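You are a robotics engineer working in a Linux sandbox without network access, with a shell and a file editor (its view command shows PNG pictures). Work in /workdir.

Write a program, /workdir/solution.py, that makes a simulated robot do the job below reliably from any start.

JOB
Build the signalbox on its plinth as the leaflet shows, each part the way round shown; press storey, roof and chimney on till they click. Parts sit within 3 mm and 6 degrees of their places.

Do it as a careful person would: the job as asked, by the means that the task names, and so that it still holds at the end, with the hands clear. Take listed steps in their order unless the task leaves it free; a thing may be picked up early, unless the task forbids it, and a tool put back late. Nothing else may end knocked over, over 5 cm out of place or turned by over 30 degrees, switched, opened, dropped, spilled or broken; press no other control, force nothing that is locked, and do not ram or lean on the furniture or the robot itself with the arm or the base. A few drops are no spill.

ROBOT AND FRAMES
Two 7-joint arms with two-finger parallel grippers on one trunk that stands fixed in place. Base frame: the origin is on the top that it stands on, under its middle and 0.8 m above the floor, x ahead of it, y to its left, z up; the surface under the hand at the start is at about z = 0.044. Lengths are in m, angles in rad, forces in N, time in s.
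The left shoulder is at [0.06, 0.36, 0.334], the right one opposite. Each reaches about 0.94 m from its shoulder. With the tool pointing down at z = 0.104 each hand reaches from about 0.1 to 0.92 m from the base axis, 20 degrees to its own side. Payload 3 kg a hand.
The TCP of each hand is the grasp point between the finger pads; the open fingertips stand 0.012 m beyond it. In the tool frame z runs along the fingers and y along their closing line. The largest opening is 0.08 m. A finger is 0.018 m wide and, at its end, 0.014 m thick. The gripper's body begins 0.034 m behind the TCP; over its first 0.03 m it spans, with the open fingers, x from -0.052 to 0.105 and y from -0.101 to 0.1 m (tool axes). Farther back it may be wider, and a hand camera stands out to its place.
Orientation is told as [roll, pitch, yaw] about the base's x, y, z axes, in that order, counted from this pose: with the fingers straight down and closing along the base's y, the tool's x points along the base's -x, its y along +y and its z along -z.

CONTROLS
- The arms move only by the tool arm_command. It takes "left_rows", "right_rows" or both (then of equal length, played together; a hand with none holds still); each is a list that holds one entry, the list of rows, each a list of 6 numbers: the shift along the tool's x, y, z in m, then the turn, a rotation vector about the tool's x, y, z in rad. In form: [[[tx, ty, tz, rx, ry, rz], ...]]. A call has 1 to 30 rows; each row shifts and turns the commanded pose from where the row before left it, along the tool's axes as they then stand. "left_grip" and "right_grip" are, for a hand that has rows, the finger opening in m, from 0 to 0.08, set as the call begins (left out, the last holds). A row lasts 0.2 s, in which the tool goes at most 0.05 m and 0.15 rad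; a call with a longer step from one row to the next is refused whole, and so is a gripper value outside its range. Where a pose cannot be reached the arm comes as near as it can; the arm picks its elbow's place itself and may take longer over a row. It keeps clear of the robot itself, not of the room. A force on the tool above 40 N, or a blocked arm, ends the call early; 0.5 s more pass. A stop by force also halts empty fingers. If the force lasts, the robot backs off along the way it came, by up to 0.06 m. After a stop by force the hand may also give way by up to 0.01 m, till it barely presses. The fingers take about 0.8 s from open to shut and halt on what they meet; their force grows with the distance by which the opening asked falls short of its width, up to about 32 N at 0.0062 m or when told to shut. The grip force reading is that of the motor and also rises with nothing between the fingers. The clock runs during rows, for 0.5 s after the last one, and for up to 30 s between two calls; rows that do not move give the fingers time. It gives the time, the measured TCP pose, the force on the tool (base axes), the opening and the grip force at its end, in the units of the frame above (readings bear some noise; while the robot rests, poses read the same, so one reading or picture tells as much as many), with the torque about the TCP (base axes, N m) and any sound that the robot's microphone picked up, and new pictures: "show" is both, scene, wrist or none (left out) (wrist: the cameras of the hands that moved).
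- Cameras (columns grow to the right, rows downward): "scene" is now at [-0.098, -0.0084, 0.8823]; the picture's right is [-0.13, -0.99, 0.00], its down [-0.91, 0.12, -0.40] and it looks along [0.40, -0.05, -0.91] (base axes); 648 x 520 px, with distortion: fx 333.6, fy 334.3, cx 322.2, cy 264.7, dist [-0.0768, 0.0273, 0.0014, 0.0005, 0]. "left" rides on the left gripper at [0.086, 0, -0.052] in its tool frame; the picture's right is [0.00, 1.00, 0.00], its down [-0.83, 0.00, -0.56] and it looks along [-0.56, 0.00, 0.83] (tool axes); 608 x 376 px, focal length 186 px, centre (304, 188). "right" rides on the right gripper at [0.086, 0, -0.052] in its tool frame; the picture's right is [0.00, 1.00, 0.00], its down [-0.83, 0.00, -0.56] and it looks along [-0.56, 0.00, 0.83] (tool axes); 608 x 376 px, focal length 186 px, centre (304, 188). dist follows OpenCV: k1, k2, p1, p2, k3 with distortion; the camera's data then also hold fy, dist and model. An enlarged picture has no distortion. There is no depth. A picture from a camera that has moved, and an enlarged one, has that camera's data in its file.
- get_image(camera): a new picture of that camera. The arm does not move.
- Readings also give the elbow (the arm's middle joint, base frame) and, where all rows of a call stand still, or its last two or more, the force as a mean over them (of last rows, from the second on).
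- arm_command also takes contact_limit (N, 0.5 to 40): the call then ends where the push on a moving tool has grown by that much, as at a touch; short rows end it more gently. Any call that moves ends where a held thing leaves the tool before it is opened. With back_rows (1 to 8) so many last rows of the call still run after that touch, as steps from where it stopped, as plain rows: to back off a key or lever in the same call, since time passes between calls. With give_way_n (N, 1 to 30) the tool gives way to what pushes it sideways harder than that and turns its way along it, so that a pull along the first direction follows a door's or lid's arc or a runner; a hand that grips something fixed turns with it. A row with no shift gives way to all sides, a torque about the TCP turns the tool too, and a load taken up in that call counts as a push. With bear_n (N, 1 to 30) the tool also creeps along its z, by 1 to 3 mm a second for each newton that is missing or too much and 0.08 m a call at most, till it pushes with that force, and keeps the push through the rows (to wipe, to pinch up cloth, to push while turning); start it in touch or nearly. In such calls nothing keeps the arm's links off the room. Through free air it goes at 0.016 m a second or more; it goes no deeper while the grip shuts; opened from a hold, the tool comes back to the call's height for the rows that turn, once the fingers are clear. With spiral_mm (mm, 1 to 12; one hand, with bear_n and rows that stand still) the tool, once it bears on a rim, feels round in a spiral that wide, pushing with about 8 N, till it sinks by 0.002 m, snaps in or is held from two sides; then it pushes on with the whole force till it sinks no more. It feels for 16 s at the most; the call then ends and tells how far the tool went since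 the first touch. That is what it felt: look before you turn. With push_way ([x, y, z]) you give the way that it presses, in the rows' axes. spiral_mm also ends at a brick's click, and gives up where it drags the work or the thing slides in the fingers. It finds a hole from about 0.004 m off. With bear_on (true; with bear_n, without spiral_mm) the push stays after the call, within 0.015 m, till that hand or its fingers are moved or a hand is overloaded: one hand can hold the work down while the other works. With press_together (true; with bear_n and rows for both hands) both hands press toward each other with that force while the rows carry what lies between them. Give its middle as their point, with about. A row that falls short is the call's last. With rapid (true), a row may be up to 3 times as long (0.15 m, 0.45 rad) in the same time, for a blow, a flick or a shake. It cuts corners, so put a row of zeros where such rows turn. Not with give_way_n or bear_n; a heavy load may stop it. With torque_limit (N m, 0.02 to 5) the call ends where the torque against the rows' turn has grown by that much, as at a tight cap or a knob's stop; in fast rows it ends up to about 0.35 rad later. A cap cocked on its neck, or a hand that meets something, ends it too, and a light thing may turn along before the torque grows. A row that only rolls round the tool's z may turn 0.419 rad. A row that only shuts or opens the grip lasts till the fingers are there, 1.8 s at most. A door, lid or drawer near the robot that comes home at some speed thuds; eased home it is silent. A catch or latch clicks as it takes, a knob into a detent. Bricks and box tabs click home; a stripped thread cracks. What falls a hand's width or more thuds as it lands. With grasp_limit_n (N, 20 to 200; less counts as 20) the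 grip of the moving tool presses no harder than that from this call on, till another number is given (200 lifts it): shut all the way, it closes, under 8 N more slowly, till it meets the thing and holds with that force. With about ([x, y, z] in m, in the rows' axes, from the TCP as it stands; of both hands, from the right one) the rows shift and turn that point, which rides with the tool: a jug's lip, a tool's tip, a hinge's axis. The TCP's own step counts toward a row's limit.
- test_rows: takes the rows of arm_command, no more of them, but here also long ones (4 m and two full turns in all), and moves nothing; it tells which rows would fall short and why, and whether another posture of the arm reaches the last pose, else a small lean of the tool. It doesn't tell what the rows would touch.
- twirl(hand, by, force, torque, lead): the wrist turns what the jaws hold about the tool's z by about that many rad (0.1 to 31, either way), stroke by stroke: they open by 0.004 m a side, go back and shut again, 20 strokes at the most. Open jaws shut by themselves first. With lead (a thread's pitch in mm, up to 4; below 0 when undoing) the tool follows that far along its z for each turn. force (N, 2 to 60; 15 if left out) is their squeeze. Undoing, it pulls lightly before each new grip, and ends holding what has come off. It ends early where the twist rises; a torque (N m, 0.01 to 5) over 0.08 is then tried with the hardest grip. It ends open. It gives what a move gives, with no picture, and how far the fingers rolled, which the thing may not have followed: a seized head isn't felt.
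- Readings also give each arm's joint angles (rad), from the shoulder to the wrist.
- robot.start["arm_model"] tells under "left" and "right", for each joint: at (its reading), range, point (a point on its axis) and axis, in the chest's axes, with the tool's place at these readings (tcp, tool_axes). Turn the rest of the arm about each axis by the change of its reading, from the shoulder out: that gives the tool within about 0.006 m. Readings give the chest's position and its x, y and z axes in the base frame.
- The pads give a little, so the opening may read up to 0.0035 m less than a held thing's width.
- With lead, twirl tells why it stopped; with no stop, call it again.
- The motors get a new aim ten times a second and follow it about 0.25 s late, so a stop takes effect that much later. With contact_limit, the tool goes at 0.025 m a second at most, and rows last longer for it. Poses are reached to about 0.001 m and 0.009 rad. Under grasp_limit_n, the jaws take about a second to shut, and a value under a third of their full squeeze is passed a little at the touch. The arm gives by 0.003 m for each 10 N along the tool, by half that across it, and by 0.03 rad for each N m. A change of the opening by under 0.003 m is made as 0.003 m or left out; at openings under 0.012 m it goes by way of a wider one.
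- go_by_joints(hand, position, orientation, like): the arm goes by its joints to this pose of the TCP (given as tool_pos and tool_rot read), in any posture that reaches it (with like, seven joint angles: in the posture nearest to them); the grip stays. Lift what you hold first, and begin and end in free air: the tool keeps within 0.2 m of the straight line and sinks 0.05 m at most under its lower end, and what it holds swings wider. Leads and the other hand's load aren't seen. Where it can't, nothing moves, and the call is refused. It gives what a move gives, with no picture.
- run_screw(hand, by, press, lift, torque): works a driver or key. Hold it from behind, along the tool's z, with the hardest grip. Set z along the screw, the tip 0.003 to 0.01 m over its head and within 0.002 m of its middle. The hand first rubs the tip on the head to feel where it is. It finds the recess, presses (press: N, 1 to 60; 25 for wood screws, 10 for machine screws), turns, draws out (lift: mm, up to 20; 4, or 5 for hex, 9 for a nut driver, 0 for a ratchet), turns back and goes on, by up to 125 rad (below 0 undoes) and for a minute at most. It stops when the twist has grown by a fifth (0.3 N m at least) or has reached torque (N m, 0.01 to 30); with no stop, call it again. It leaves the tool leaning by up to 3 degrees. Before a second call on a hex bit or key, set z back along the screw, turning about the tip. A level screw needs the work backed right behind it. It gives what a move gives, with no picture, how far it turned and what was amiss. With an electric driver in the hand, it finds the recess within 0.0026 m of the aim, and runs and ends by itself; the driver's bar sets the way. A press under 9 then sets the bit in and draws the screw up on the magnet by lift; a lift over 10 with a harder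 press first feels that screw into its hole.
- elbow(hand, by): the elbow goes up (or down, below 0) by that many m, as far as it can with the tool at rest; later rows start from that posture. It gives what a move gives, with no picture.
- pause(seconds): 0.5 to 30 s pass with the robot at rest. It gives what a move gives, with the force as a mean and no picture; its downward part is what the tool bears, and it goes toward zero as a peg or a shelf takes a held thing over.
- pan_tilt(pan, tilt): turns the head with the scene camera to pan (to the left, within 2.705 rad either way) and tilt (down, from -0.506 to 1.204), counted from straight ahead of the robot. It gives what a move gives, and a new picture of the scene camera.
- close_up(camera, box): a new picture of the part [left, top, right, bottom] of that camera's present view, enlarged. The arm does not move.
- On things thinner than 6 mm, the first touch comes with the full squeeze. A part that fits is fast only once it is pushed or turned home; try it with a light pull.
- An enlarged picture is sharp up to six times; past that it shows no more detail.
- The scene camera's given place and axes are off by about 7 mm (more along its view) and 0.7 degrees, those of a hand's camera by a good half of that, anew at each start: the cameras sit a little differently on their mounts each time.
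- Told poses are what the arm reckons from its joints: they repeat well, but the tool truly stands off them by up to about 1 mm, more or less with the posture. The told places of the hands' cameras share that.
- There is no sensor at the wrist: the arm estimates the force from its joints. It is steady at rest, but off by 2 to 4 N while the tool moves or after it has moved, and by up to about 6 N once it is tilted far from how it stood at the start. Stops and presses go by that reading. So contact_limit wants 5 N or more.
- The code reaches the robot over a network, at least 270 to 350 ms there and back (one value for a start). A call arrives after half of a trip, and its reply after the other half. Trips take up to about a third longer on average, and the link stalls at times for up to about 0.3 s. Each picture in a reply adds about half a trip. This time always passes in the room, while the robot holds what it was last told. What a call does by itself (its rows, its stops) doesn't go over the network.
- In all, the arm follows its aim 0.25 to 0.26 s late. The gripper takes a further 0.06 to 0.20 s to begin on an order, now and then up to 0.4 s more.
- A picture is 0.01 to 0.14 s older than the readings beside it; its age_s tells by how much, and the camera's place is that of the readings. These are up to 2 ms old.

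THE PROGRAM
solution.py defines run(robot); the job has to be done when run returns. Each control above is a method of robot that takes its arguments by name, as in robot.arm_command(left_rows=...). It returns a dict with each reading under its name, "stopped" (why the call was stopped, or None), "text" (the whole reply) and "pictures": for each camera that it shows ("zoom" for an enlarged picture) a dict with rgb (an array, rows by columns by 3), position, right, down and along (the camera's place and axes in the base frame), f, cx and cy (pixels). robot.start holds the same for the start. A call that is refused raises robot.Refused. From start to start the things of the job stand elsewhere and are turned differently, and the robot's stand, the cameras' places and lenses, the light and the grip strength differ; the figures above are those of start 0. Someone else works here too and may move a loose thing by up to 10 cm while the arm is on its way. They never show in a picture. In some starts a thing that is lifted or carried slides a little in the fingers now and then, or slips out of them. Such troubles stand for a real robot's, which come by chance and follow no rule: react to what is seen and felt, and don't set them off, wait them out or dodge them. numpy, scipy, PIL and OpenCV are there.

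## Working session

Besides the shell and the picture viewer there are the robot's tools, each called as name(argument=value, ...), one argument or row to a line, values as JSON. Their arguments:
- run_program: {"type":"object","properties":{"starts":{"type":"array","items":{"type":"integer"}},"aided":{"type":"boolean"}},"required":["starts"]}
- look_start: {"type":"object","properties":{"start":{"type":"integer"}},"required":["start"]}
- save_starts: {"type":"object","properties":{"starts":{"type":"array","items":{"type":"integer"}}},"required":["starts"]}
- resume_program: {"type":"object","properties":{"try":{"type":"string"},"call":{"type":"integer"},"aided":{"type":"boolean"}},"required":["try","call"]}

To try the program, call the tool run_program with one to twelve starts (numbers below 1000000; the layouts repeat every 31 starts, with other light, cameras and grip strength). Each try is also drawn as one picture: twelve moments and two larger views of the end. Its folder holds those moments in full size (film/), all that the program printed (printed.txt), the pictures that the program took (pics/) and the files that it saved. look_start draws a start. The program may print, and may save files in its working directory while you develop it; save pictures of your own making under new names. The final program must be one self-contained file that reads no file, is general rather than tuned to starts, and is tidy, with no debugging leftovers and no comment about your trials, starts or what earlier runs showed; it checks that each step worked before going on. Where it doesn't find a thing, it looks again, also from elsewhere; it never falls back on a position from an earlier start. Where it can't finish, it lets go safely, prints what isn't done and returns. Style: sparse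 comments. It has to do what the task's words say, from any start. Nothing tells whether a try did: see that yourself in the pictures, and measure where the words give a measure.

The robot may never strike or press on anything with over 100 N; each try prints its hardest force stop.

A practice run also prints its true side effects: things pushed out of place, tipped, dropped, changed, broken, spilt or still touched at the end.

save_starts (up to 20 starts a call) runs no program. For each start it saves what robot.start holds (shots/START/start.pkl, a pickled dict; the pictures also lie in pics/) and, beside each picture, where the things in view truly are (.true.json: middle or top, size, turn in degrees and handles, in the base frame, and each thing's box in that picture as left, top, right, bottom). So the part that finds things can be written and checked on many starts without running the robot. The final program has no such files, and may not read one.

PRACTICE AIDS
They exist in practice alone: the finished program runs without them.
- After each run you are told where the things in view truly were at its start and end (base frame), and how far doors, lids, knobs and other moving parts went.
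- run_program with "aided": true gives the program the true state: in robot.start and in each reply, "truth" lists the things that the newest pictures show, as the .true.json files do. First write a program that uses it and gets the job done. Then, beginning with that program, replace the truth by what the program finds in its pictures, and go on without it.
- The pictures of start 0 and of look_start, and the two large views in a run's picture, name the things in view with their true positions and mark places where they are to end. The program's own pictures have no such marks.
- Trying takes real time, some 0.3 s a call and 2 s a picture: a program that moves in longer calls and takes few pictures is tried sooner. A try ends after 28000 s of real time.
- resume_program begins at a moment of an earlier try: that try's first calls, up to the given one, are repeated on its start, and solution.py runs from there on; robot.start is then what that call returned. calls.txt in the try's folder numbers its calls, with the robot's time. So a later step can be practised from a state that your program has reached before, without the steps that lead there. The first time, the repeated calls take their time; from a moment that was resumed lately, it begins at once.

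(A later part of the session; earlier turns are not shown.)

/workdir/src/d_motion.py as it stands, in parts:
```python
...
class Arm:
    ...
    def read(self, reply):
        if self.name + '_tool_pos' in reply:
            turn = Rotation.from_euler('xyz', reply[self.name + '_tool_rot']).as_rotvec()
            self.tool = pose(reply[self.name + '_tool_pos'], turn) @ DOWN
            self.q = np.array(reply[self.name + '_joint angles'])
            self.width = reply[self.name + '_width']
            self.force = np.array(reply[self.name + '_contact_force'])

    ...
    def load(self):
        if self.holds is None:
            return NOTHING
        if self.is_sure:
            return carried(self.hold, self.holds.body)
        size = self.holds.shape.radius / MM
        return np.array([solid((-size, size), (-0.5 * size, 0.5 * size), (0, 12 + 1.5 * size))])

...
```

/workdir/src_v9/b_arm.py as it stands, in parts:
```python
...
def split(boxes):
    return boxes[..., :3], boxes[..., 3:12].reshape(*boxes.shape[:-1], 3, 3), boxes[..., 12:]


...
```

```bash
cd /workdir && grep -c leant runs/038_*/raw.txt; python3 - <<'EOF'
import json,glob,os
calls=[l.split() for l in open('/workdir/runs/037_start319/calls.txt')]
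pics={int(os.path.basename(f)[:3]):json.load(open(f)) for f in glob.glob('/workdir/runs/037_start319/pics/*zoom.json')}
out=[];t0=0
for n,t,_,c in calls:
    n=int(n);t=float(t)
    if n>=500:
        if c=='close_up': out.append('\n%d %.0f PIC %s'%(n,t,[round(x,2) for x in pics[n]['position']] if n in pics else ''))
        else: out.append(' %s%.1f'%('J' if c[0]=='g' else 'r',t-t0))
    t0=t
print(''.join(out))
EOF
```

```text
runs/038_start319/raw.txt:0
runs/038_start328/raw.txt:0
runs/038_start332/raw.txt:0
runs/038_start333/raw.txt:0
runs/038_start334/raw.txt:0
runs/038_start342/raw.txt:0
 r1.0 r17.0 r1.2 J2.0 J2.0
505 1015 PIC [0.29, -0.17, 0.22]
506 1016 PIC  r2.1
508 1018 PIC 
509 1019 PIC  r1.8
511 1021 PIC 
512 1022 PIC  r2.0 r1.6 r2.4 r1.4 r17.0 r1.2 J1.5
520 1049 PIC [0.29, 0.05, 0.23]
521 1049 PIC  r1.9
523 1052 PIC [0.16, -0.07, 0.18]
524 1052 PIC  r1.9 r2.2 r2.4 r3.0 r1.6
530 1064 PIC [0.1, 0.12, 0.12]
531 1064 PIC  r2.8 J2.5 J1.8 J1.8 r1.7 J1.7 J1.5 J1.6 J1.6 r1.9 r2.0 r1.5 r1.8 J2.8 J2.7
547 1094 PIC [0.64, -0.04, 0.46]
548 1095 PIC  J2.8 J1.8 J1.6 J1.8 J1.7 J5.8 J1.8 J2.1
557 1114 PIC  J2.0
559 1117 PIC [0.43, 0.03, 0.24] r19.7 J4.5 J2.1 J1.7 J1.5 J1.9
566 1148 PIC [0.69, 0.08, 0.31] r2.4 r1.2 r2.2 r1.3 J6.3 J1.5 J1.6 J1.6 J1.6
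576 1168 PIC [0.69, 0.08, 0.31] r2.0 r2.0 r1.2 r1.6 J2.6 J2.0 J2.7 r2.1 r1.8 J1.7 J1.6 J1.5
589 1192 PIC  J1.8 J1.3 J1.3 J1.4 J1.3 J1.3 J1.3 J1.4 J1.3 J1.3 J1.4 J1.3 J1.3 J1.4 J1.3 J1.3
606 1214 PIC 
607 1215 PIC  J6.2 J1.4 J1.3 J1.4 J1.4 r1.8 r1.8 J1.4 r2.3 r2.4 r1.8 r1.8 r1.8 r1.9 r1.7 r1.8 r1.9 J2.2 J1.5 J1.5 J2.6
629 1257 PIC  r2.5 r1.2 r1.4 r1.0 J1.8 J1.4 J1.4 J1.4 J1.4 J1.3 J1.4 J1.4 J1.4 J1.1 J1.8 J1.6 J2.3 J1.5
648 1285 PIC 
649 1286 PIC  r2.0
651 1288 PIC 
652 1288 PIC  r1.8 r2.2 r2.4 r2.0 r1.6
658 1299 PIC 
659 1299 PIC  J3.5 J3.9 J1.2 J1.2 J1.8 J1.4 J1.4 J2.1 J1.5 r1.8 r1.8 J3.1 J2.6 J1.6 J1.6 J1.6
676 1332 PIC  J2.0 J1.4 J1.4 J1.4 J1.4 J1.4 J1.5 J1.4
685 1344 PIC  J10.7 J1.6 J1.5 J1.5 J1.5 r1.9 r1.8 r1.8 r1.8 J1.8 r1.2 J2.1 J2.0
699 1375 PIC  r3.2 r1.4 r1.5 r1.0 J2.1 J1.4 J1.4 J1.3
708 1389 PIC  r2.1 r1.8 r1.4 r2.2 J2.4 J1.4 J1.4 J3.2 r3.2 r2.8 J1.7 J1.5
721 1414 PIC  J2.1 J1.5 J1.5 J1.5
726 1421 PIC  J5.2 J1.3 J1.4 r1.9 r1.9 r1.8 r1.9 r1.8 r1.9 J1.8 r1.3 J11.5 J2.5 J1.4 J1.3
742 1460 PIC  r2.7 r1.4 r1.4 r1.0 J1.8 J1.4 J1.3 J1.5 J1.4 J1.4 J1.6 J1.6 J1.4 r1.9 J1.1 r1.8 r1.8 r1.8 r1.8 J1.7 J1.6 J1.6 J1.6 J1.6 J1.6 J1.2 r2.8 J2.4 J2.2 J1.4 J1.5 J1.4 J1.5 J1.5 J1.5 J1.2
779 1519 PIC 
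780 1520 PIC  r1.9
782 1522 PIC 
783 1523 PIC  r1.9 r2.2 r2.0 r1.7 r1.6 J2.3 J2.1 J1.5 J1.4 J1.4 J1.5 J1.4 J1.4 J1.5 r1.4 J1.5 r1.8 r5.3 r2.4 r2.4
804 1562 PIC  J2.6 J1.7 J1.4 J1.5 r1.8 r1.8 J1.5
```

```bash
cd /workdir && sed -n '/===== chimney/,/===== stairs/p' runs/038_start328/notes.txt | grep -v -E "steady|review" | cut -c1-210
```

```text
[473 908s p118] ===== chimney
[483 933s p120] examine chimney 0.84 [0.9  0.93] [0.39 0.36]
[483 933s p120] found chimney [ 330.  -292.3   20.4] [   8.9   86.7 -144.1] [0.97 0.94]
[483 933s p120] grasp right 0.08 way 0 merit 0.64 onward 0.41 seat [10.3  0.  28. ] [ 0. 75.  0.]
[494 962s p121] before grasp 0.13 132 [-0.43  0.59 -0.34  0.04  0.06 -0.15]
[494 962s p121] TROUBLE the chimney is no longer where it was
[505 986s p123] examine chimney 0.17 [0.16 0.43] [-0.02  0.07]
[515 1009s p126] search chimney [[ 0.3  -0.23  0.02]] [0.47] [ 313.3 -224.6   20.6] [  25.3   85.7 -126.2]
[520 1021s p128] examine chimney 0.8 [0.86 0.94] [0.39 0.32]
[520 1021s p128] found chimney [ 313.4 -224.6   20.4] [   6.4   86.9 -145.7] [0.95 0.97]
[521 1021s p129] grasp left 0.35 way 0 merit 0.88 onward 0.41 seat [-8.6  0.  24.4] [  0. -75.   0.]
[535 1050s p130] before grasp 0.94 193 [-0.06 -0.46  0.33  0.07  0.14 -0.13]
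[537 1054s p130] gripped 15.4 15.0 [-0.2  0.6 -0.4]
[539 1056s p130] deliver seat 0.2 [-30.   -0.  140.6] [  0.   0. -90.]
[564 1100s p132] gauge 0.83 293 [ 1.24  0.81  4.66  0.02 -4.27 -0.  ] [0.73 0.81 0.81 0.81]
[567 1102s p134] gauge 0.76 287 [ 1.02 -0.45 -0.77  0.05  2.25  0.11] [0.83 0.78 0.79 0.79]
[570 1105s p136] gauge 0.65 292 [ 0.17  0.25 -0.1   0.   -0.44 -0.12] [0.71 0.7  0.69 0.67]
[573 1112s p136]   at [ 2.48  0.16  2.67 -0.04  0.28 -0.06] [ 3.7  3.8 23.5]
[575 1118s p136] stop ft hand): it sank and bears again, or is held from two sides ['the left tool went since the first touch: [-0.0006, -0.0001, -0.0111]']
[575 1118s p136]   at [-2.82  0.46 -9.33 -0.22  1.78 -0.21] [ 1.4  1.9 -1.7]
[576 1120s p136] stop None ['heard: thud']
[579 1121s p138] misfit 0.29 277 [1.84 4.93 1.31] [0.05 0.05 0.01 0.02 0.09 0.09]
[579 1121s p138] TROUBLE the chimney is not seen in its place
[589 1144s p140] examine chimney 0.0 [0. 0.] [0. 0.]
[598 1158s p143] search chimney [[0.39 0.08 0.06]
 [0.4  0.11 0.05]] [0.27 0.18] [386.9  74.7  76.5] [-156.8   18.5  -84.8]
[602 1165s p145] examine chimney 0.62 [0.86 0.75] [0.24 0.2 ]
[602 1165s p145] found chimney [385.8  82.6  74.3] [-179.4  -23.1   -0.6] [0.59 0.2 ]
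[602 1165s p145] grasp right 0.02 way 0 merit 0.26 onward 0.1 meeting [-9.9  0.   1.9] [180. -30. 180.]
[613 1188s p146] before grasp 0.41 110 [ 1.1   1.1  -0.06 -0.08  0.09 -0.02]
[613 1188s p146] TROUBLE the chimney is no longer where it was
[625 1211s p148] examine chimney 0.57 [0.68 0.73] [0.23 0.21]
[629 1223s p149] examine chimney 0.53 [0.78 0.71 0.72] [0.22 0.06 0.21]
[635 1236s p152] search chimney [[0.22 0.1  0.02]] [0.53] [243.4  91.6  21. ] [  23.6   86.3 -177.3]
[639 1246s p154] examine chimney 0.83 [0.88 0.91] [0.4  0.36]
[639 1246s p154] found chimney [243.   91.1  20.9] [  1.6  86.9 160.9] [0.91 0.93]
[640 1246s p155] grasp right 0.35 way 0 merit 0.88 onward 0.41 seat [-8.6  0.  24.4] [  0. -75.   0.]
[640 1246s p155] grasp right 0.35 way 0 merit 0.88 onward 0.41 seat [-8.6  0.  24.4] [  0.  75. 180.]
[640 1246s p155] grasp right 0.35 way 0 merit 0.88 onward 0.41 seat [ 8.6  0.  24.4] [  0. -75. 180.]
[640 1246s p155] grasp right 0.33 way 0 merit 0.92 onward 0.36 seat [-8.1  0.  22.9] [  0.  84. 180.]
[646 1263s p156] before grasp 0.94 133 [-0.13  1.1  -0.16  0.02 -0.04 -0.02]
[648 1268s p156] gripped 15.4 15.0 [1.4 0.9 1.8]
[650 1270s p156] deliver seat 0.15 [-30.   -0.  140.6] [ 0.  0. 90.]
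[663 1288s p158] gauge 0.96 211 [-1.15  0.25  1.59  0.01  1.35 -0.03] [0.91 0.86 0.86 0.86]
[666 1291s p160] gauge 0.95 208 [-0.14  0.15  0.46  0.02  0.32  0.01] [0.91 0.86 0.86 0.86]
[669 1298s p160] stop None ['heard: snap']
[669 1298s p160]   at [ 0.21  0.69 -2.89  0.59 -0.7  -0.17] [-0.6 -4.4 22.7]
[673 1302s p162] misfit 0.97 248 [ 0.49 -0.08  0.4 ] [0.92 0.92 0.92 0.63 0.37 0.3 ]
[673 1302s p162] ===== stairs
```

```bash
cd /workdir && python3 - <<'EOF'
import json,glob,os,cv2,numpy as np
calls=[l.split() for l in open('/workdir/runs/037_start319/calls.txt')]
out=[];t0=0
for n,t,_,c in calls:
    n=int(n);t=float(t)
    if 425<=n<=503:
        if c=='close_up': out.append('\n%d %.0f PIC '%(n,t))
        else: out.append(' %s%.1f'%('J' if c[0]=='g' else 'r',t-t0))
    t0=t
print(''.join(out))
fs=sorted(glob.glob('runs/037_start319/pics/*zoom.png'))
cu=[int(n) for n,t,_,c in calls if c=='close_up']
print(len(fs),len(cu),[os.path.basename(f)[:3] for f in fs[-50:]],cu[-50:])
sel=[f for f,n in zip(fs,cu) if 490<=n<=531]
ims=[]
for f,n in zip(fs,cu):
    if 490<=n<=531:
        im=cv2.resize(cv2.imread(f),(400,247));cv2.putText(im,str(n),(3,16),0,0.6,(0,255,255),2);ims.append(im)
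while len(ims)%4: ims.append(ims[0]*0)
cv2.imwrite('v/a.png',np.vstack([np.hstack(ims[i:i+4]) for i in range(0,len(ims),4)]))
EOF
```

```text
 r3.3 r1.7 r1.5 r1.3 J2.8 J1.5 J1.5 r2.8 r1.7 r1.9 r1.8 r1.8 r1.8 r1.9 r1.9 J3.5 J2.0
442 891 PIC 
443 891 PIC  r4.3
445 896 PIC 
446 896 PIC  r2.5 r2.3 r2.4 r1.6 r2.0
452 907 PIC 
453 908 PIC  J3.1 J1.4 J1.4 r1.8 r1.8 r1.8 r1.9 r1.8 r1.8 J2.5 r1.9 J1.4 J2.9
467 934 PIC  J6.0
469 940 PIC 
470 943 PIC  J4.3 J2.2 J2.2 r1.4 J2.2 J2.1
477 958 PIC  r2.6 r1.2 r1.6 r1.0 J1.8 J1.7 J1.6 J1.6 J1.6 J1.6 J5.4
489 980 PIC 
490 980 PIC  r2.2
492 983 PIC 
493 983 PIC  r1.8
495 985 PIC 
496 986 PIC  r2.0 r1.8 r2.4 r1.0 r17.0 r1.2 J2.0
155 155 ['520', '522', '523', '530', '542', '544', '546', '547', '549', '550', '559', '560', '562', '563', '565', '566', '575', '576', '578', '579', '585', '586', '602', '603', '613', '615', '622', '633', '646', '663', '664', '687', '706', '707', '709', '710', '717', '718', '735', '744', '759', '768', '781', '786', '803', '841', '842', '844', '845', '866'] [467, 469, 470, 477, 489, 490, 492, 493, 495, 496, 505, 506, 508, 509, 511, 512, 520, 521, 523, 524, 530, 531, 547, 548, 557, 559, 566, 576, 589, 606, 607, 629, 648, 649, 651, 652, 658, 659, 676, 685, 699, 708, 721, 726, 742, 779, 780, 782, 783, 804]
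```

View /workdir/v/a.png

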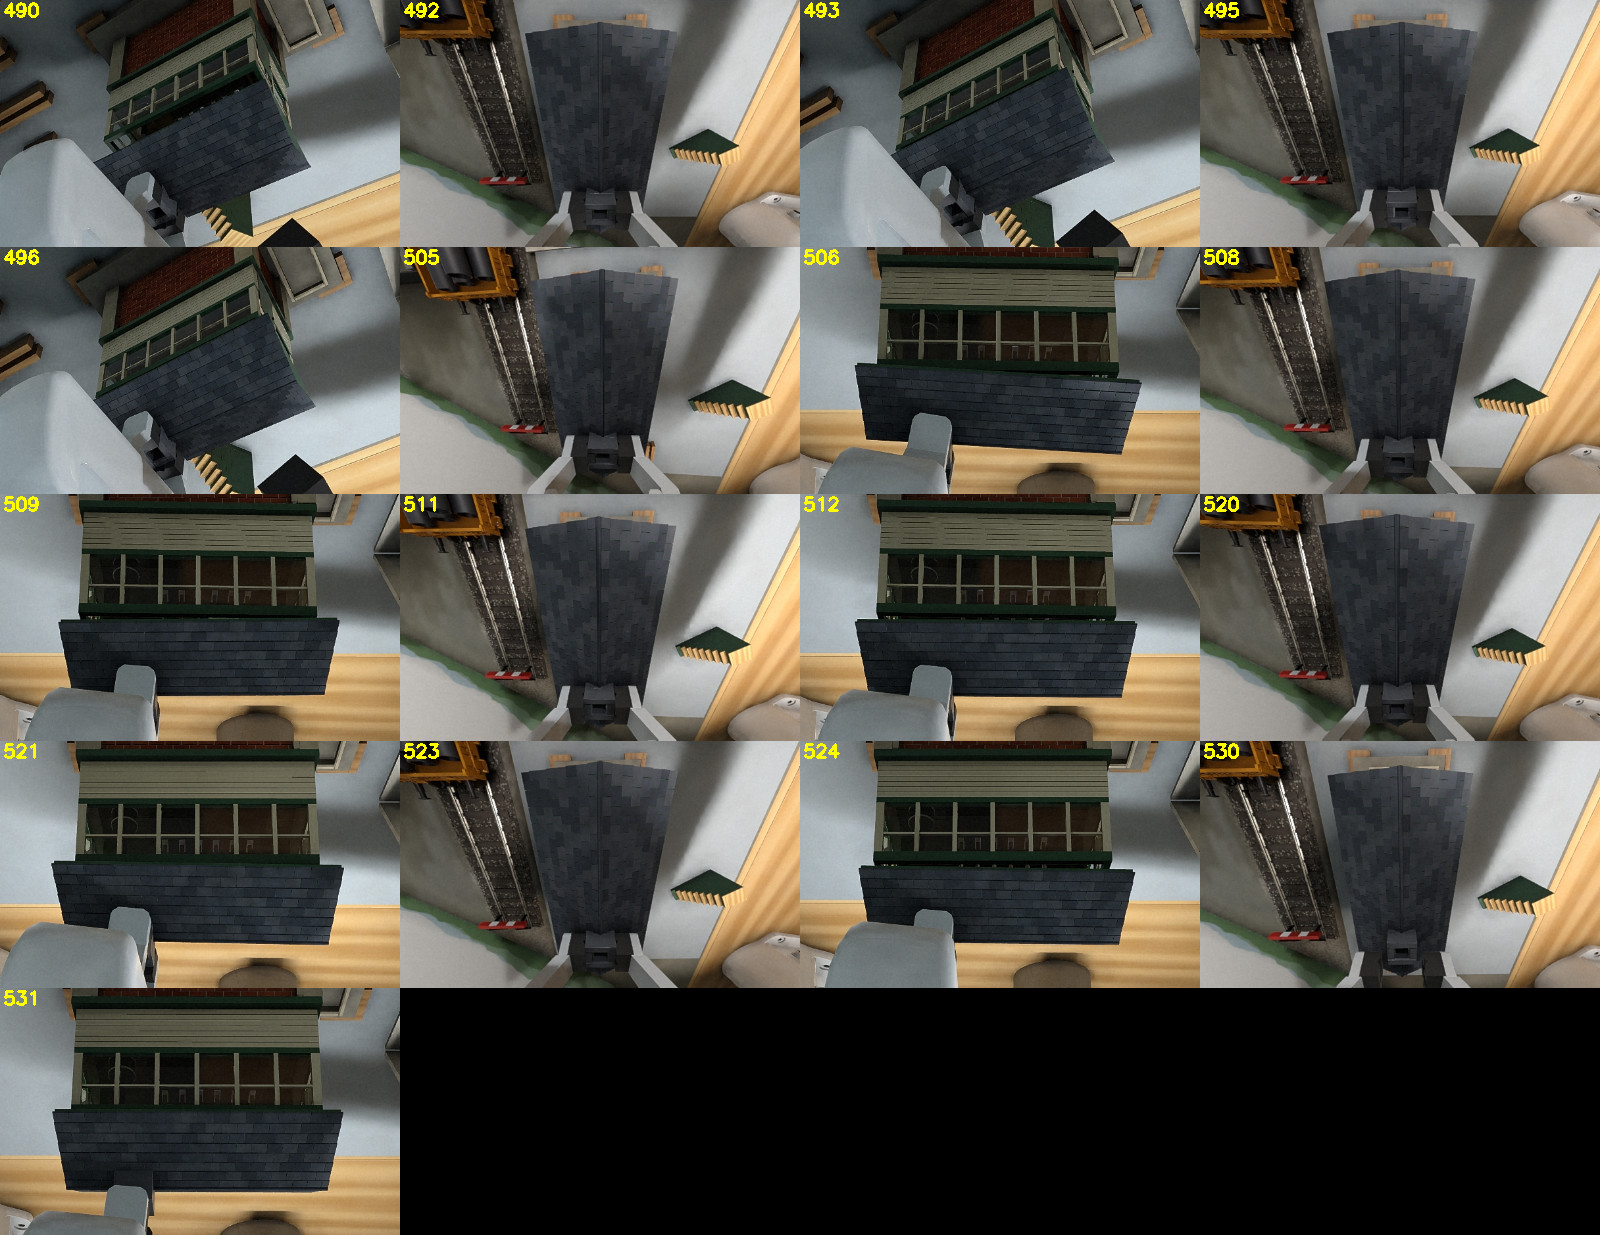

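```bash
cd /workdir && sed -n '513,519p' runs/037_start319/calls.txt && cat > solution.py <<'EOF'
def run(robot):
    print('\n'.join(l for l in robot.start['text'].split('\n') if not l.startswith(('right', 'chest', 'head')))[:1500])
EOF
grep -h -A12 "heard: snap" runs/038_start332/raw.txt | grep -E "stops so far|hardest" | tail -3; python3 - <<'EOF'
import glob,re,collections
H=collections.defaultdict(list)
for f in sorted(glob.glob('/workdir/runs/03[3-8]_*/notes.txt')):
    part=None;L=open(f).read().split('\n')
    for i,l in enumerate(L):
        if '=====' in l: part=l.split('===== ')[1]
        if part in('storey','roof','chimney') and '  at [' in l:
            v=[float(x) for x in re.findall(r'-?\d+\.?\d*',l.split('at')[1])]
            H[part].append((round(v[2],1),round((v[0]**2+v[1]**2)**.5,1),'snap' in L[i-1],f.split('/')[3][4:]))
for p in H:
    print(p,'clicked',sorted(h[0] for h in H[p] if h[2]))
    print('  not',[h for h in H[p] if not h[2]])
EOF
```

```text
513 1023.5 s arm_command
514 1025.1 s arm_command
515 1027.5 s arm_command
516 1028.9 s arm_command
517 1045.9 s arm_command
518 1047.1 s arm_command
519 1048.6 s go_by_joints
storey clicked [0.0, -0.0, 0.1, 0.2, 0.3, 0.3, 0.3, 0.3, 0.4, 0.5, 0.6, 0.6, 0.6, 0.7, 0.7, 0.7, 0.7, 0.8, 0.8, 0.8, 0.8, 0.9, 0.9, 0.9]
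  not [(2.7, 2.0, False, 'start251')]
roof clicked [-2.1, -1.1, -0.5, -0.3, -0.3, -0.2, -0.1, -0.1, -0.1, -0.0, 0.0, 0.0, 0.0, 0.1, 0.1, 0.1, 0.2, 0.2, 0.2, 0.6, 0.7, 0.7, 0.8]
  not [(6.7, 1.8, False, 'start337'), (3.9, 1.8, False, 'start337'), (4.0, 1.0, False, 'start337'), (0.9, 2.7, False, 'start337')]
chimney clicked [-4.3, -3.6, -2.9, -2.2, -2.0, -1.8, -1.6, -1.5, -1.2, -1.2, -1.0, -0.9, -0.7, -0.6, -0.6, -0.6, -0.5, -0.1, -0.1, -0.0, 0.1, 0.3, 0.6]
  not [(7.3, 2.3, False, 'start320'), (0.3, 2.8, False, 'start320'), (7.8, 1.5, False, 'start329'), (8.3, 0.7, False, 'start339'), (2.7, 2.5, False, 'start328'), (-9.3, 2.9, False, 'start328')]
```

resume_program(
  try="037_start319",
  call=517,
)

```text
start 319: the program ran to its end; ended at 1046 s after 0 calls; force stops 0; side effects: sb roof is still touched; picture: runs/039_start319/film.png
truly, at the start (base frame, m): long blind wall middle [0.497, 0.26, 0.044], turned -90.0 degrees; short blind wall middle [0.407, 0.26, 0.044], turned -90.0 degrees; door wall middle [0.362, 0.26, 0.044], turned -90.0 degrees; window wall middle [0.452, 0.26, 0.044], turned -90.0 degrees; plank floor middle [0.231, 0.315, 0.023], turned -140.0 degrees; lever frame middle [0.263, -0.05, 0.034], turned -154.0 degrees; black model heater middle [0.257, -0.31, 0.036], turned -90.0 degrees; green staircase middle [0.277, 0.143, 0.046], turned 122.0 degrees; glazed storey middle [0.174, -0.11, 0.028], turned -89.0 degrees; slate roof middle [0.164, 0.125, 0.025], turned -179.0 degrees; brick chimney middle [0.315, -0.432, 0.022], turned -169.0 degrees; leaflet middle [0.44, -0.257, 0.147], turned -90.0 degrees; tied bundle of pipes middle [0.577, -0.117, 0.072], turned -90.0 degrees; digger stick middle [0.628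, -0.412, 0.229], turned to -0.0 degrees (shut 0.0, open 28.0); servo push rod middle [0.612, -0.422, 0.214], turned to 0.0 degrees (shut 0.0, open 80.0); servo horn middle [0.626, -0.425, 0.238], turned to -0.0 degrees (shut 0.0, open 80.0)
truly, at the end (base frame, m): long blind wall middle [0.456, 0.08, 0.054], turned 90.0 degrees; short blind wall middle [0.43, 0.028, 0.054], turned 180.0 degrees; door wall middle [0.43, 0.133, 0.054], turned 0.0 degrees; window wall middle [0.404, 0.08, 0.054], turned -90.0 degrees; plank floor middle [0.431, 0.081, 0.09], turned -89.0 degrees; lever frame middle [0.423, 0.075, 0.11], turned -89.0 degrees; green staircase middle [0.277, 0.143, 0.046], turned 122.0 degrees; glazed storey middle [0.432, 0.081, 0.118], turned -89.0 degrees; slate roof middle [0.438, 0.082, 0.162], turned -88.0 degrees; stone plinth middle [0.43, 0.068, 0.049], turned -90.0 degrees; yellow wagon fourth wheelset middle [0.594, -0.009, 0.024], turned to -0.0 degrees (shut 0.0, open 360.0); signalbox kit board middle [0.367, -0.07, 0.015], turned -90.0 degrees; tied bundle of pipes middle [0.577, -0.117, 0.072], turned -90.0 degrees; pipe with the small wire loop middle [0.613, -0.105, 0.071], turned -90.0 degrees; yellow wagon middle [0.594, -0.122, 0.04], turned -90.0 degrees; model yard hut middle [0.691, -0.086, 0.075], turned -90.0 degrees
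truly, parts that move: digger stick turns from 0 (shut) to 28 (open) degrees: -0 at the start, -0 to -0 on the way, -0 at the end; servo push rod turns from 0 (shut) to 80 (open) degrees: 0 at the start, 0 to 0 on the way, 0 at the end; servo horn turns from 0 (shut) to 80 (open) degrees: -0 at the start, -0 to -0 on the way, -0 at the end; yellow wagon fourth wheelset turns from 0 (shut) to 360 (open) degrees: -0 at the start, -0 to -0 on the way, -0 at the end
time_s: 1045.9
left_tool_pos: [0.5952, 0.0798, 0.3281]
left_tool_rot: [0.0, -0.735, -3.14]
left_contact_force: [2.2, 0.0, -1.8]
left_mean force: [2.21, 0.11, -1.93]
left_torque: [0.06, 0.2, 0.17]
left_width: 0.0635
left_gripper_force: 0.1
left_joint angles: [-0.103, 0.871, 0.874, 1.038, -0.171, 2.059, -2.423]
left_elbow: [0.3409, 0.3249, 0.497]
the right tool went since the first touch: [0.0041, 0.0013, 0.0014]
```

```bash
cd /workdir && sed -n '/===== roof/,/===== chimney/p' runs/036_start337/notes.txt | grep -v -E "review" | cut -c1-200; echo; sed -n '/^\[539 /,/^\[573 /p' runs/038_start328/notes.txt | cut -c1-200; cat pv.py
```

```text
[380 771s p104] ===== roof
[389 790s p106] examine roof 0.82 [0.81 0.79] [0.41 0.42]
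[389 790s p106] found roof [260.8 -67.3  14.5] [ -0.4  -0.2 170.9] [0.79 0.81]
[390 790s p107] grasp left 0.71 way 0 merit 0.71 onward 1.0 seat [-30.    0.   31.5] [  0.   0. 180.]
[390 790s p107] grasp right 0.71 way 0 merit 0.71 onward 1.0 seat [-30.    0.   31.5] [  0.   0. 180.]
[394 806s p108] before grasp 0.87 297 [ 0.04  0.39  0.26 -0.11 -0.33  0.1 ]
[396 811s p108] gripped 17.8 18.0 [ 1.5 -0.3  1.4]
[398 813s p108] deliver seat 0.57 [  0.    0.  115.7] [0. 0. 0.]
[414 840s p109] steady right 0.0 0 [0. 0. 0. 0. 0. 0.]
[415 840s p110] steady left 0.45 837 [ 0.81 -0.27  0.12 -0.2  -0.03  0.01]
[415 840s p110] gauge 0.68 485 [ 0.38  0.01  0.11  0.92  0.48 -0.07] [0.66 0.61 0.63 0.49]
[417 843s p111] steady right 0.0 0 [0. 0. 0. 0. 0. 0.]
[418 843s p112] steady left 0.5 678 [ 0.55  0.18  0.34 -0.29  0.04  0.  ]
[418 843s p112] gauge 0.67 476 [-1.15 -0.49 -3.75  0.15 -2.27 -0.51] [0.62 0.63 0.63 0.65]
[420 846s p113] steady right 0.0 0 [0. 0. 0. 0. 0. 0.]
[421 846s p114] steady left 0.47 648 [ 0.55 -0.29  0.54 -0.24  0.13 -0.08]
[421 846s p114] gauge 0.73 461 [ 0.7  -0.83  1.68 -0.45 -0.13  0.02] [0.76 0.71 0.71 0.52]
[424 852s p114] stop hand): the force on the tool changed by as much as was asked 
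[425 855s p114]   at [1.41 1.1  6.69 0.52 0.3  0.26] [-2.2 -5.1 23. ]
[427 873s p114] stop None ['the right tool went since the first touch: [0.0005, 0.0, -0.0027]']
[427 873s p114]   at [ 1.51  0.9   3.89 -1.46 -2.14 -0.65] [-1.3 -1.7  5.6]
[433 884s p115] steady right 0.0 0 [0. 0. 0. 0. 0. 0.]
[434 884s p116] steady left 0.86 532 [ 1.25 -1.31  0.54 -0.3  -0.   -0.51]
[434 884s p116] gauge 0.75 555 [-0.49  1.76  1.72 -0.28  0.35  0.16] [0.86 0.81 0.74 0.72]
[436 887s p117] steady right 0.0 0 [0. 0. 0. 0. 0. 0.]
[437 887s p118] steady left 0.87 552 [ 1.34 -1.42  0.76 -0.32 -0.03 -0.49]
[437 887s p118] gauge 0.79 552 [ 0.35 -0.54  0.22 -0.16  0.29  0.11] [0.89 0.84 0.84 0.84]
[439 892s p118] stop hand): the force on the tool changed by as much as was asked 
[440 895s p118]   at [0.85 0.52 4.02 0.04 0.68 1.02] [-1.7 -4.3 23. ]
[441 896s p118] stop None ['heard: snap']
[442 913s p118] stop None ['the right tool went since the first touch: [0.0003, 0.0023, 0.0005]']
[442 913s p118]   at [ 0.55  2.62  0.92 -0.55 -0.74 -2.95] [ 2.4 -1.2  5.5]
[445 917s p119] steady right 0.0 0 [0. 0. 0. 0. 0. 0.]
[446 917s p120] steady left 0.87 431 [-0.19 -0.88  0.72 -0.33 -0.03 -0.58]
[446 917s p120] misfit 0.8 669 [0.4 0.1 0.7] [0.86 0.86 0.86 0.7 ]
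[446 917s p120] ===== chimney

[539 1056s p130] deliver seat 0.2 [-30.   -0.  140.6] [  0.   0. -90.]
[563 1100s p131] steady left 0.77 342 [-2.64 -0.85  1.89 -0.01  0.04 -0.05]
[564 1100s p132] steady right 0.76 410 [ 1.73  0.37  1.03 -0.15  0.33  0.17]
[564 1100s p132] gauge 0.83 293 [ 1.24  0.81  4.66  0.02 -4.27 -0.  ] [0.73 0.81 0.81 0.81]
[566 1102s p133] steady left 0.78 367 [-2.78 -0.56  1.94  0.02 -0.04 -0.05]
[567 1102s p134] steady right 0.8 401 [ 2.07  0.24  1.22  0.08  0.54 -0.21]
[567 1102s p134] gauge 0.76 287 [ 1.02 -0.45 -0.77  0.05  2.25  0.11] [0.83 0.78 0.79 0.79]
[569 1105s p135] steady left 0.83 360 [-5.91 -1.51  3.5   0.08 -0.48 -0.1 ]
[570 1105s p136] steady right 0.8 400 [ 1.99  0.28  1.21  0.07  0.56 -0.22]
[570 1105s p136] gauge 0.65 292 [ 0.17  0.25 -0.1   0.   -0.44 -0.12] [0.71 0.7  0.69 0.67]
[573 1112s p136]   at [ 2.48  0.16  2.67 -0.04  0.28 -0.06] [ 3.7  3.8 23.5]
import sys
from off import *
run=sys.argv[1];L=load(run);arms,vs=mkviews(L)
ims=[]
for i in map(int,sys.argv[2].split(',')):
    v=vs[i];l=v.l;items=[]
    if len(sys.argv)>3:
        for h,(n,H) in l['holds'].items(): items.append((PT[n].shape,(l['TL'] if h=='left' else l['TR'])@H))
    im=show(v,items,0.9,False)
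    ims.append(im)
tile(ims,'v/a.png',1700)
```

```bash
cd /workdir && python3 pv.py 038_start328 131,132,135,136 1 && cp v/a.png v/b.png && python3 pv.py 036_start337 113,114,117,118 1 && python3 -c "
import cv2,numpy as np
a=cv2.imread('v/b.png');b=cv2.imread('v/a.png');w=max(a.shape[1],b.shape[1])
f=lambda x:np.pad(x,((0,0),(0,w-x.shape[1]),(0,0)))
cv2.imwrite('v/a.png',np.vstack([f(a),f(b)]))"
```

```text
(no output)
```

View /workdir/v/a.png

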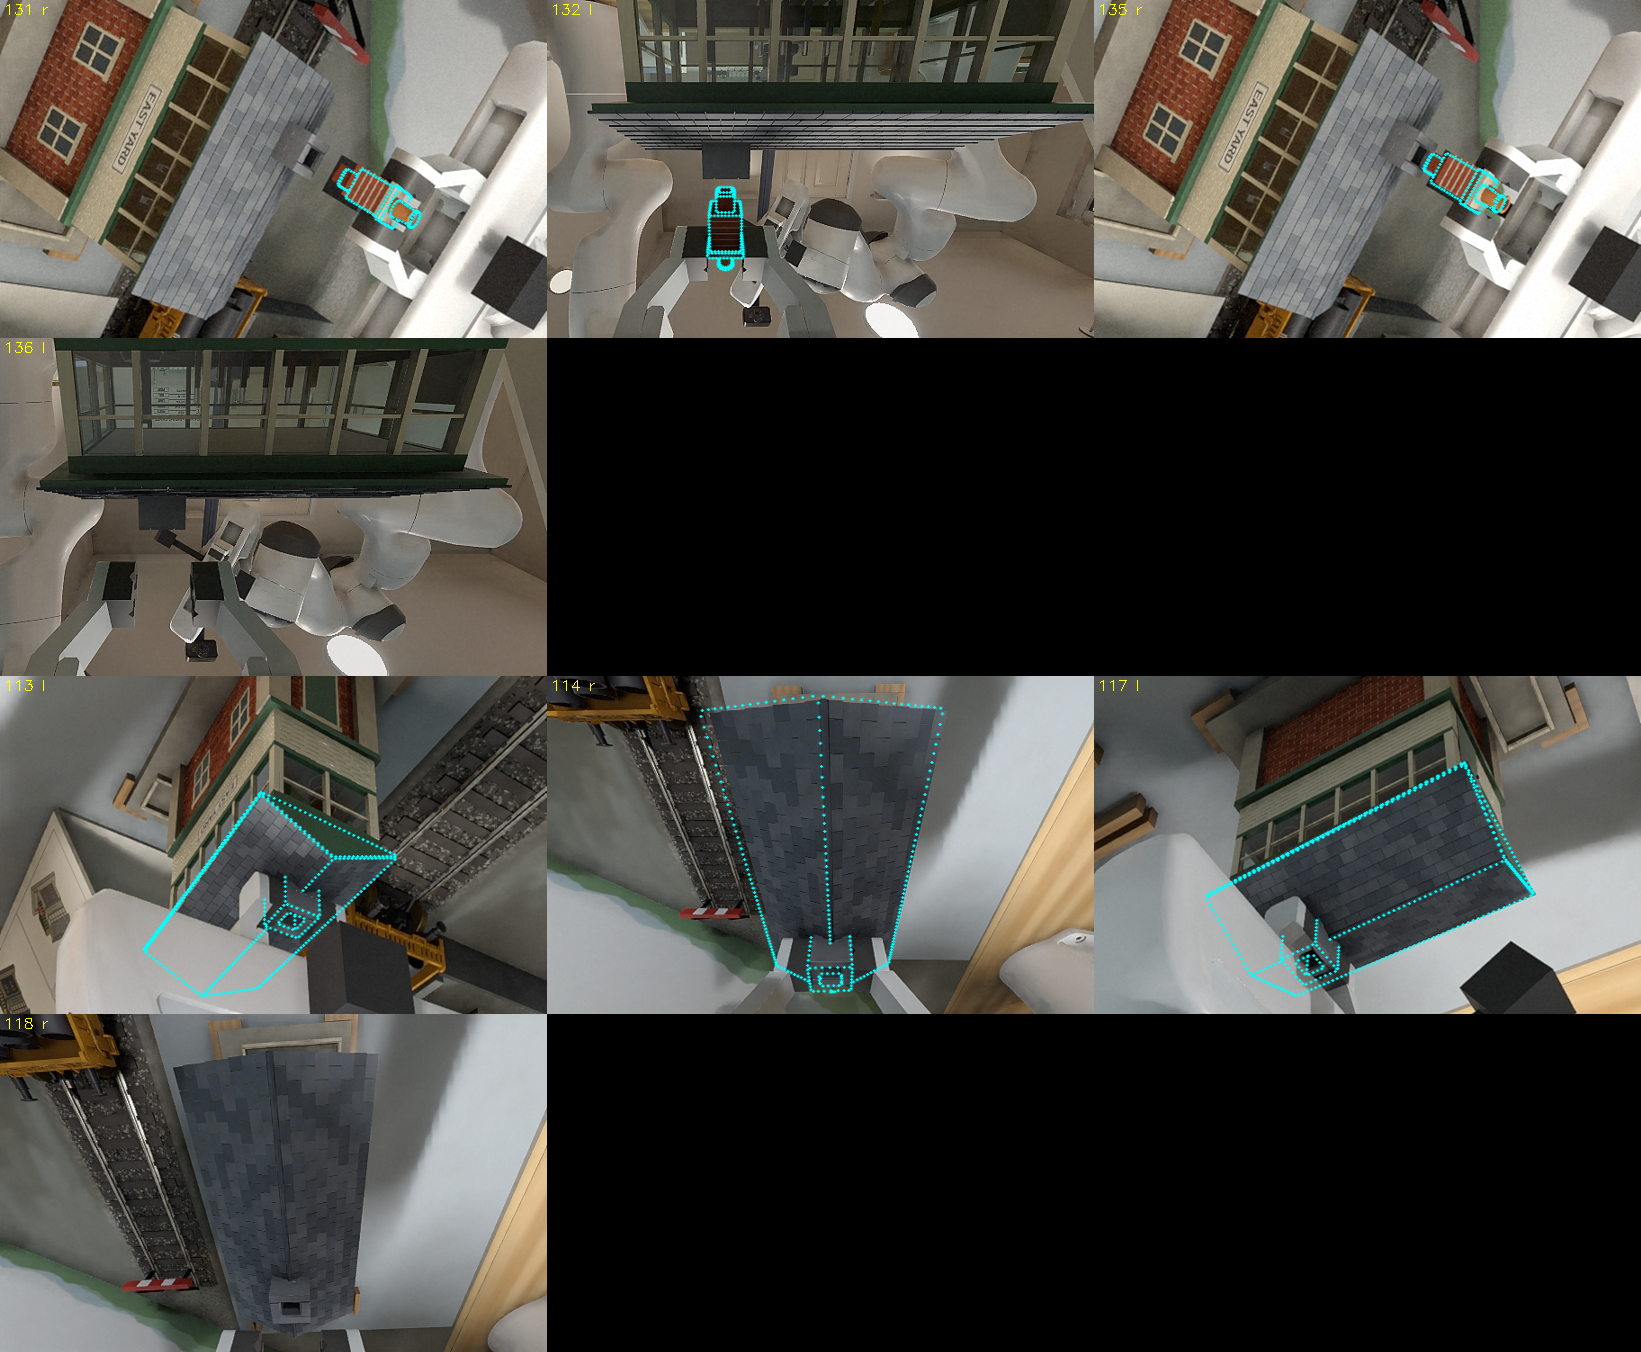

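```bash
cd /workdir && sed -n '/matching shapes/,$p' src/c_vision.py | sed -n '/^def within/,/^class Sighting/p' | head -120; grep -n "^def \|^class " src/c_vision.py
```

```text
def within(millimetres, degrees):
    """The firmness (inverse covariance) of a pose that is known that well."""
    return np.diag(np.r_[np.ones(3) * millimetres * MM, np.ones(3) * degrees * DEG] ** -2.0)


Fit = collections.namedtuple('Fit', 'pose firmness share seen')


def fit(shape, T, views, spans=(1.5, 1.0, 0.6, 0.5), prior=None):
    """Pull the shape's edges onto the pictures' edges. The prior is a pose and its firmness."""
    home, hold = prior or (T, within(30, 30))
    firmness, share, seen = hold, 0.0, 0
    for span in spans:
        rows = []
        for view in views:
            eye = view.camera[:3, 3]
            points = apply(T, shape.points)
            shown = view.shows(points) & shape.edges_seen(apply(inv(T), eye))
            if shown.sum() < 4:
                continue
            points = points[shown]
            local = apply(inv(view.camera), points)
            pixels = max(2.0, span * MM * view.f / np.median(local[:, 2]))
            offsets, weights, across = edge_offsets(view, points, shape.runs[shown] @ T[:3, :3].T, int(1.5 * pixels))
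            pull = np.c_[across, -(across * local[:, :2]).sum(1) / local[:, 2]] * view.f / local[:, 2:]
            pull = pull @ view.camera[:3, :3].T
            rows.append((np.c_[pull, np.cross(points - T[:3, 3], pull)], offsets, weights, pixels / 2.5))
        if not rows:
            break
        step, strayed = np.zeros(6), offset(home, T)
        for width in (1.5, 1.2, 1, 1):
            firmness, push, matched = hold.copy(), -hold @ strayed, []
            for J, offsets, weights, sigma in rows:
                belief = weights * np.exp(-0.5 * ((offsets - (J @ step)[:, None]) / (width * sigma)) ** 2)
                matched.append(belief.sum(1) / (belief.sum(1) + 0.25))
                aim = (belief * offsets).sum(1) / (belief.sum(1) + 1e-9)
                weighted = J.T * matched[-1] / (2 * sigma) ** 2
                firmness, push = firmness + weighted @ J, push + weighted @ aim
            step = np.linalg.solve(firmness, push)
        T, matched = nudge(T, step), np.concatenate(matched)
        share, seen = (matched > 0.45).mean(), len(matched)
    return Fit(T, firmness, share, seen)


def agreement(shape, found, views):
    return likeness(shape, found.pose[None], views, 0.8 * MM, 400)[0] + 0.5 * found.share


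def resting(shape, turn):
    """The shape turned so, with its middle over the origin and its lowest point on it."""
    middle = apply(turn, shape.centre)
    return shift(-middle[0], -middle[1], -apply(turn, shape.corners)[:, 2].min()) @ turn


def is_steady(shape, turn):
    """Whether the shape stands safely on a level top when it is turned so."""
    corners = apply(resting(shape, turn), shape.corners)
    foot = corners[corners[:, 2] < 0.0012, :2]
    return (len(foot) > 2 and np.ptp(foot, axis=0).min() > 0.25 * corners[:, 2].max()
            and (foot.min(0) < 0.002).all() and (foot.max(0) > -0.002).all())


def sweep(part, rests, places, views, scene, random, count=6):
    """The likeliest poses of a part that rests at one of the places in the scene, with their scores."""
    def unlikely(poses):
        clear = separation(carried(poses, part.body), scene, 0.015)
        return 15 * np.maximum(np.abs(clear) - 0.003, 0) if len(scene) else 0

    shape = part.shape
    middles = places[:, :3, 3] + (0, 0, 0.015)
    total, seen = np.zeros((2, len(places)))
    for view in views:
        uv, depth = view.project(middles)
        shown = view.shows(middles)
        if shown.any():
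            sigma = 0.2 * shape.radius * view.f / np.median(depth[shown])
            u, v = (uv[shown] / 2).astype(int).T
            hue, busy = (blur(np.maximum(view.evidence(1)[8 + k], 0) / np.float32(127), sigma)[v, u]
                         for k in (part.colour, BUSY))
            total[shown] += np.sqrt((hue + 0.02) * busy)
            seen[shown] += 1
    stances = np.array([T for rest in rests for T in part.stances(rest, 0.009 / shape.radius)])
    places = places[np.argsort(-total / (seen + 0.5))[:min(1000, 300000 // len(stances))]]
    poses = (places[:, None] @ stances).reshape(-1, 4, 4)
    coarse = min(0.005, 0.12 * shape.radius)
    poses = poses[np.argsort(-likeness(shape, poses, views, coarse, 40))[:4000]]
    scores = likeness(shape, poses, views, coarse, 160) - unlikely(poses)
    for kept, tolerances, samples in ((50, [coarse] * 6, 100), (2 * count, [coarse] * 4 + [coarse / 2] * 6, 200)):
        poses = poses[distinct(shape, poses, scores, kept, 0.3 * shape.radius)]
        poses, scores = climb(shape, poses, views, tolerances, random, samples, 30, unlikely)
    best = distinct(shape, poses, scores, count, 0.3 * shape.radius)
    return poses[best], scores[best]


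class Sighting:
9:def blur(image, sigma):
13:def ramp(value, middle, span):
17:def box_depths(eye, rays, boxes):
28:class View:
120:def white_of(views):
132:def likeness(shape, poses, views, tolerance, count):
169:def jostle(shape, poses, spread, copies, random):
182:def distinct(shape, poses, scores, count, apart):
194:def climb(shape, poses, views, tolerances, random, count=120, copies=40, unlikely=lambda poses: 0):
206:def edge_offsets(view, points, runs, span):
223:def within(millimetres, degrees):
231:def fit(shape, T, views, spans=(1.5, 1.0, 0.6, 0.5), prior=None):
267:def agreement(shape, found, views):
271:def resting(shape, turn):
277:def is_steady(shape, turn):
285:def sweep(part, rests, places, views, scene, random, count=6):
317:class Sighting:
341:def reconcile(sightings, arms):
```

```bash
cd /workdir && sed -n '/^class View/,/^def white_of/p' src/c_vision.py | head -50; sed -n '/^def offset/,/^def /p;/^def nudge/,/^def /p' src/a_geom.py; cat t12.py | head -30; sed -n '/^def roof_part/,/^def /p' src/e_parts.py; grep -n -i "roof\|chimney\|storey" src/e_parts.py
```

```text
class View:
    """A picture of a hand's camera. Its screen holds the depth of known things that may hide a part."""

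    def __init__(self, picture, arm, hands):
        self.arm, self.hands, self.rgb = arm, hands, picture['rgb']
        self.told = np.eye(4)
        self.told[:3, :3] = Rotation.from_matrix(np.c_[picture['right'], picture['down'], picture['along']]).as_matrix()
        self.told[:3, 3] = picture['position']
        self.f, self.middle = picture['f'], np.array([picture['cx'], picture['cy']]) - 0.5
        self.size = np.array(self.rgb.shape[1::-1])
        self.drift = np.eye(4)
        self.screen = np.full(self.size[::-1] // 4 + 1, np.inf, np.float32)
        self.levels = {}

    @property
    def camera(self):
        return self.drift @ self.told @ self.arm.mount_error

    def behind(self, boxes):
        view = copy.copy(self)
        v, u = np.indices(self.screen.shape).reshape(2, -1) * 4 + 1.5
        rays = np.c_[(np.c_[u, v] - self.middle) / self.f, np.ones(len(u))] @ self.camera[:3, :3].T
        depth = box_depths(self.camera[:3, 3], rays, np.vstack([self.hands, boxes]))
        view.screen = cv2.erode(np.minimum(depth, 9).reshape(self.screen.shape), np.ones((3, 3))) + 2 * MM
        return view

    def project(self, points):
        p = apply(inv(self.camera), points)
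        return p[..., :2] / np.maximum(p[..., 2:], 1e-3) * self.f + self.middle, p[..., 2]

    def shows(self, points):
        uv, depth = self.project(points)
        u, v = np.clip(uv, 0, self.size - 1).astype(int).T // 4
        return (uv > 3).all(1) & (uv < self.size - 4).all(1) & (depth > 0.02) & (depth < self.screen[v, u])

    def tone(self, level=0):
        """Colour values in which steps of brightness and of hue count alike."""
        if ('tone', level) not in self.levels:
            root = np.sqrt(self.shrunk(level) / 255 + 0.01)
            grey = root.mean(2, keepdims=True)
            self.levels['tone', level] = blur(grey + 2 * (root - grey), 0.8)
        return self.levels['tone', level]

    def shrunk(self, level):
        scale = 0.5 ** level
        return cv2.resize(self.rgb.astype(np.float32), None, fx=scale, fy=scale, interpolation=cv2.INTER_AREA)

    def evidence(self, level):
        """Eight maps of edges by direction, then one map for each colour, all from -127 to 127."""
        if level not in self.levels:
def nudge(T, step):
    """Shift T by step[:3] and turn it about its own origin by step[3:], in outer axes."""
    out = pose(turn=step[3:]) @ T
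    out[:3, 3] = T[:3, 3] + step[:3]
    return out


def offset(A, B):
def offset(A, B):
    """The step that nudges A onto B."""
    return np.r_[B[:3, 3] - A[:3, 3], turn_of(B @ inv(A))]


def blend(A, B, s):
from off import *
import re
def state(run,n):
    L=load(run);l=[x for x in L if x['n']<=n][-1]
    for k,(T,f) in l['poses'].items(): PT[k].pose,PT[k].fitted=T,f
    B.racks=l['racks']
    blk=[b for b in open(f'runs/{run}/raw.txt').read().split('## ')[1:] if int(b.split()[0])==n][0]
    for a in B.arms:
        a.q=np.array(eval(re.search(a.name+r'_joint angles: (\[.*?\])',blk).group(1)));a.tool=a.kin.forward(a.q)[0];a.width=float(re.search(a.name+r'_width: ([\d.]+)',blk).group(1))
    return l,blk
if __name__=='__main__':
    l,blk=state('023_start110',426);a=B.right;print(a.q,a.link_margins(a.q,B.scene()))
    balls=a.kin.balls(a.q)[0];D=point_distance(balls,B.scene())-a.kin.ball_size[:,None]
    for i in range(4,len(balls)): print(i,np.round(balls[i],3),D[i].argmin(),round(D[i].min(),3))
    print({k:v for k,v in l['truth'].items() if 'leaf' in k or 'digg' in k or 'exc' in k})
    for run,n in (('023_start108',349),('023_start108',350),('023_start103',300),('023_start103',302),('023_start103',305),('023_start103',330)):
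        try: l,blk=state(run,n)
        except IndexError: continue
        print(run,n,blk.split('\n')[0][:50],B.left.link_margins(B.left.q,B.scene()))
        bl,br=B.left.kin.balls(B.left.q)[0],B.right.kin.balls(B.right.q)[0];s=B.left.kin.ball_size
        D=np.linalg.norm(bl[:,None]-br,axis=2)-s[:,None]-s;print('   ',np.unravel_index(D.argmin(),D.shape),D.min())
def roof_part():
    eaves, socket = ((-63, 63), (-35.6, 35.6), (5, 7)), ((-39, -21), (-9, 9), (20, 34))
    body = [eaves, socket, ((-63, 63), (-35.6, 35.6), (5, 10.4)), ((-52, 52), (-25, 25), (0, 5))]
    body += [((-63, 63), (-y, y), (5, z)) for y, z in ((27, 14.7), (18, 19.1), (9, 23.4))]
    faces = [(1, socket, 1), (1, eaves, 0.7), (0, socket, 0.7)]
    return Part('roof', roof_pieces(), SLATE, 1, body, faces, (0, 0, 115.7), depth=4.5, base='storey', top=(0, 0, 23.4))


def chimney_part():
56:def storey_pieces():
68:    """The storey's sign, at three pixels to the millimetre."""
78:    """The middle of the storey's boarded band on the side that faces -y at T, seen squarely, if the view shows it."""
89:    """The votes of the storey's sides and ends for the pose T, less those for T turned round."""
106:def roof_pieces():
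115:def chimney_pieces():
150:        self.clicks, self.tries = name in ('storey', 'roof', 'chimney'), 0
232:def storey_part():
235:    return Part('storey', storey_pieces(), GREEN, 1, [whole], faces, (0, 0, 64), depth=4, base='floor', top=(0, 0, 56))
238:def roof_part():
243:    return Part('roof', roof_pieces(), SLATE, 1, body, faces, (0, 0, 115.7), depth=4.5, base='storey', top=(0, 0, 23.4))
246:def chimney_part():
248:    return Part('chimney', chimney_pieces(), BRICK, 4, [stack, flue], [(1, stack, 1), (2, flue, 0.7)], (-30, 0, 140.6),
249:                depth=9, base='roof', top=(0, 0, 39.7), topples=TOPPLED[:1])
270:            floor_part(), heater_part(), lever_part(), storey_part(), roof_part(), chimney_part(), stairs_part()]
```

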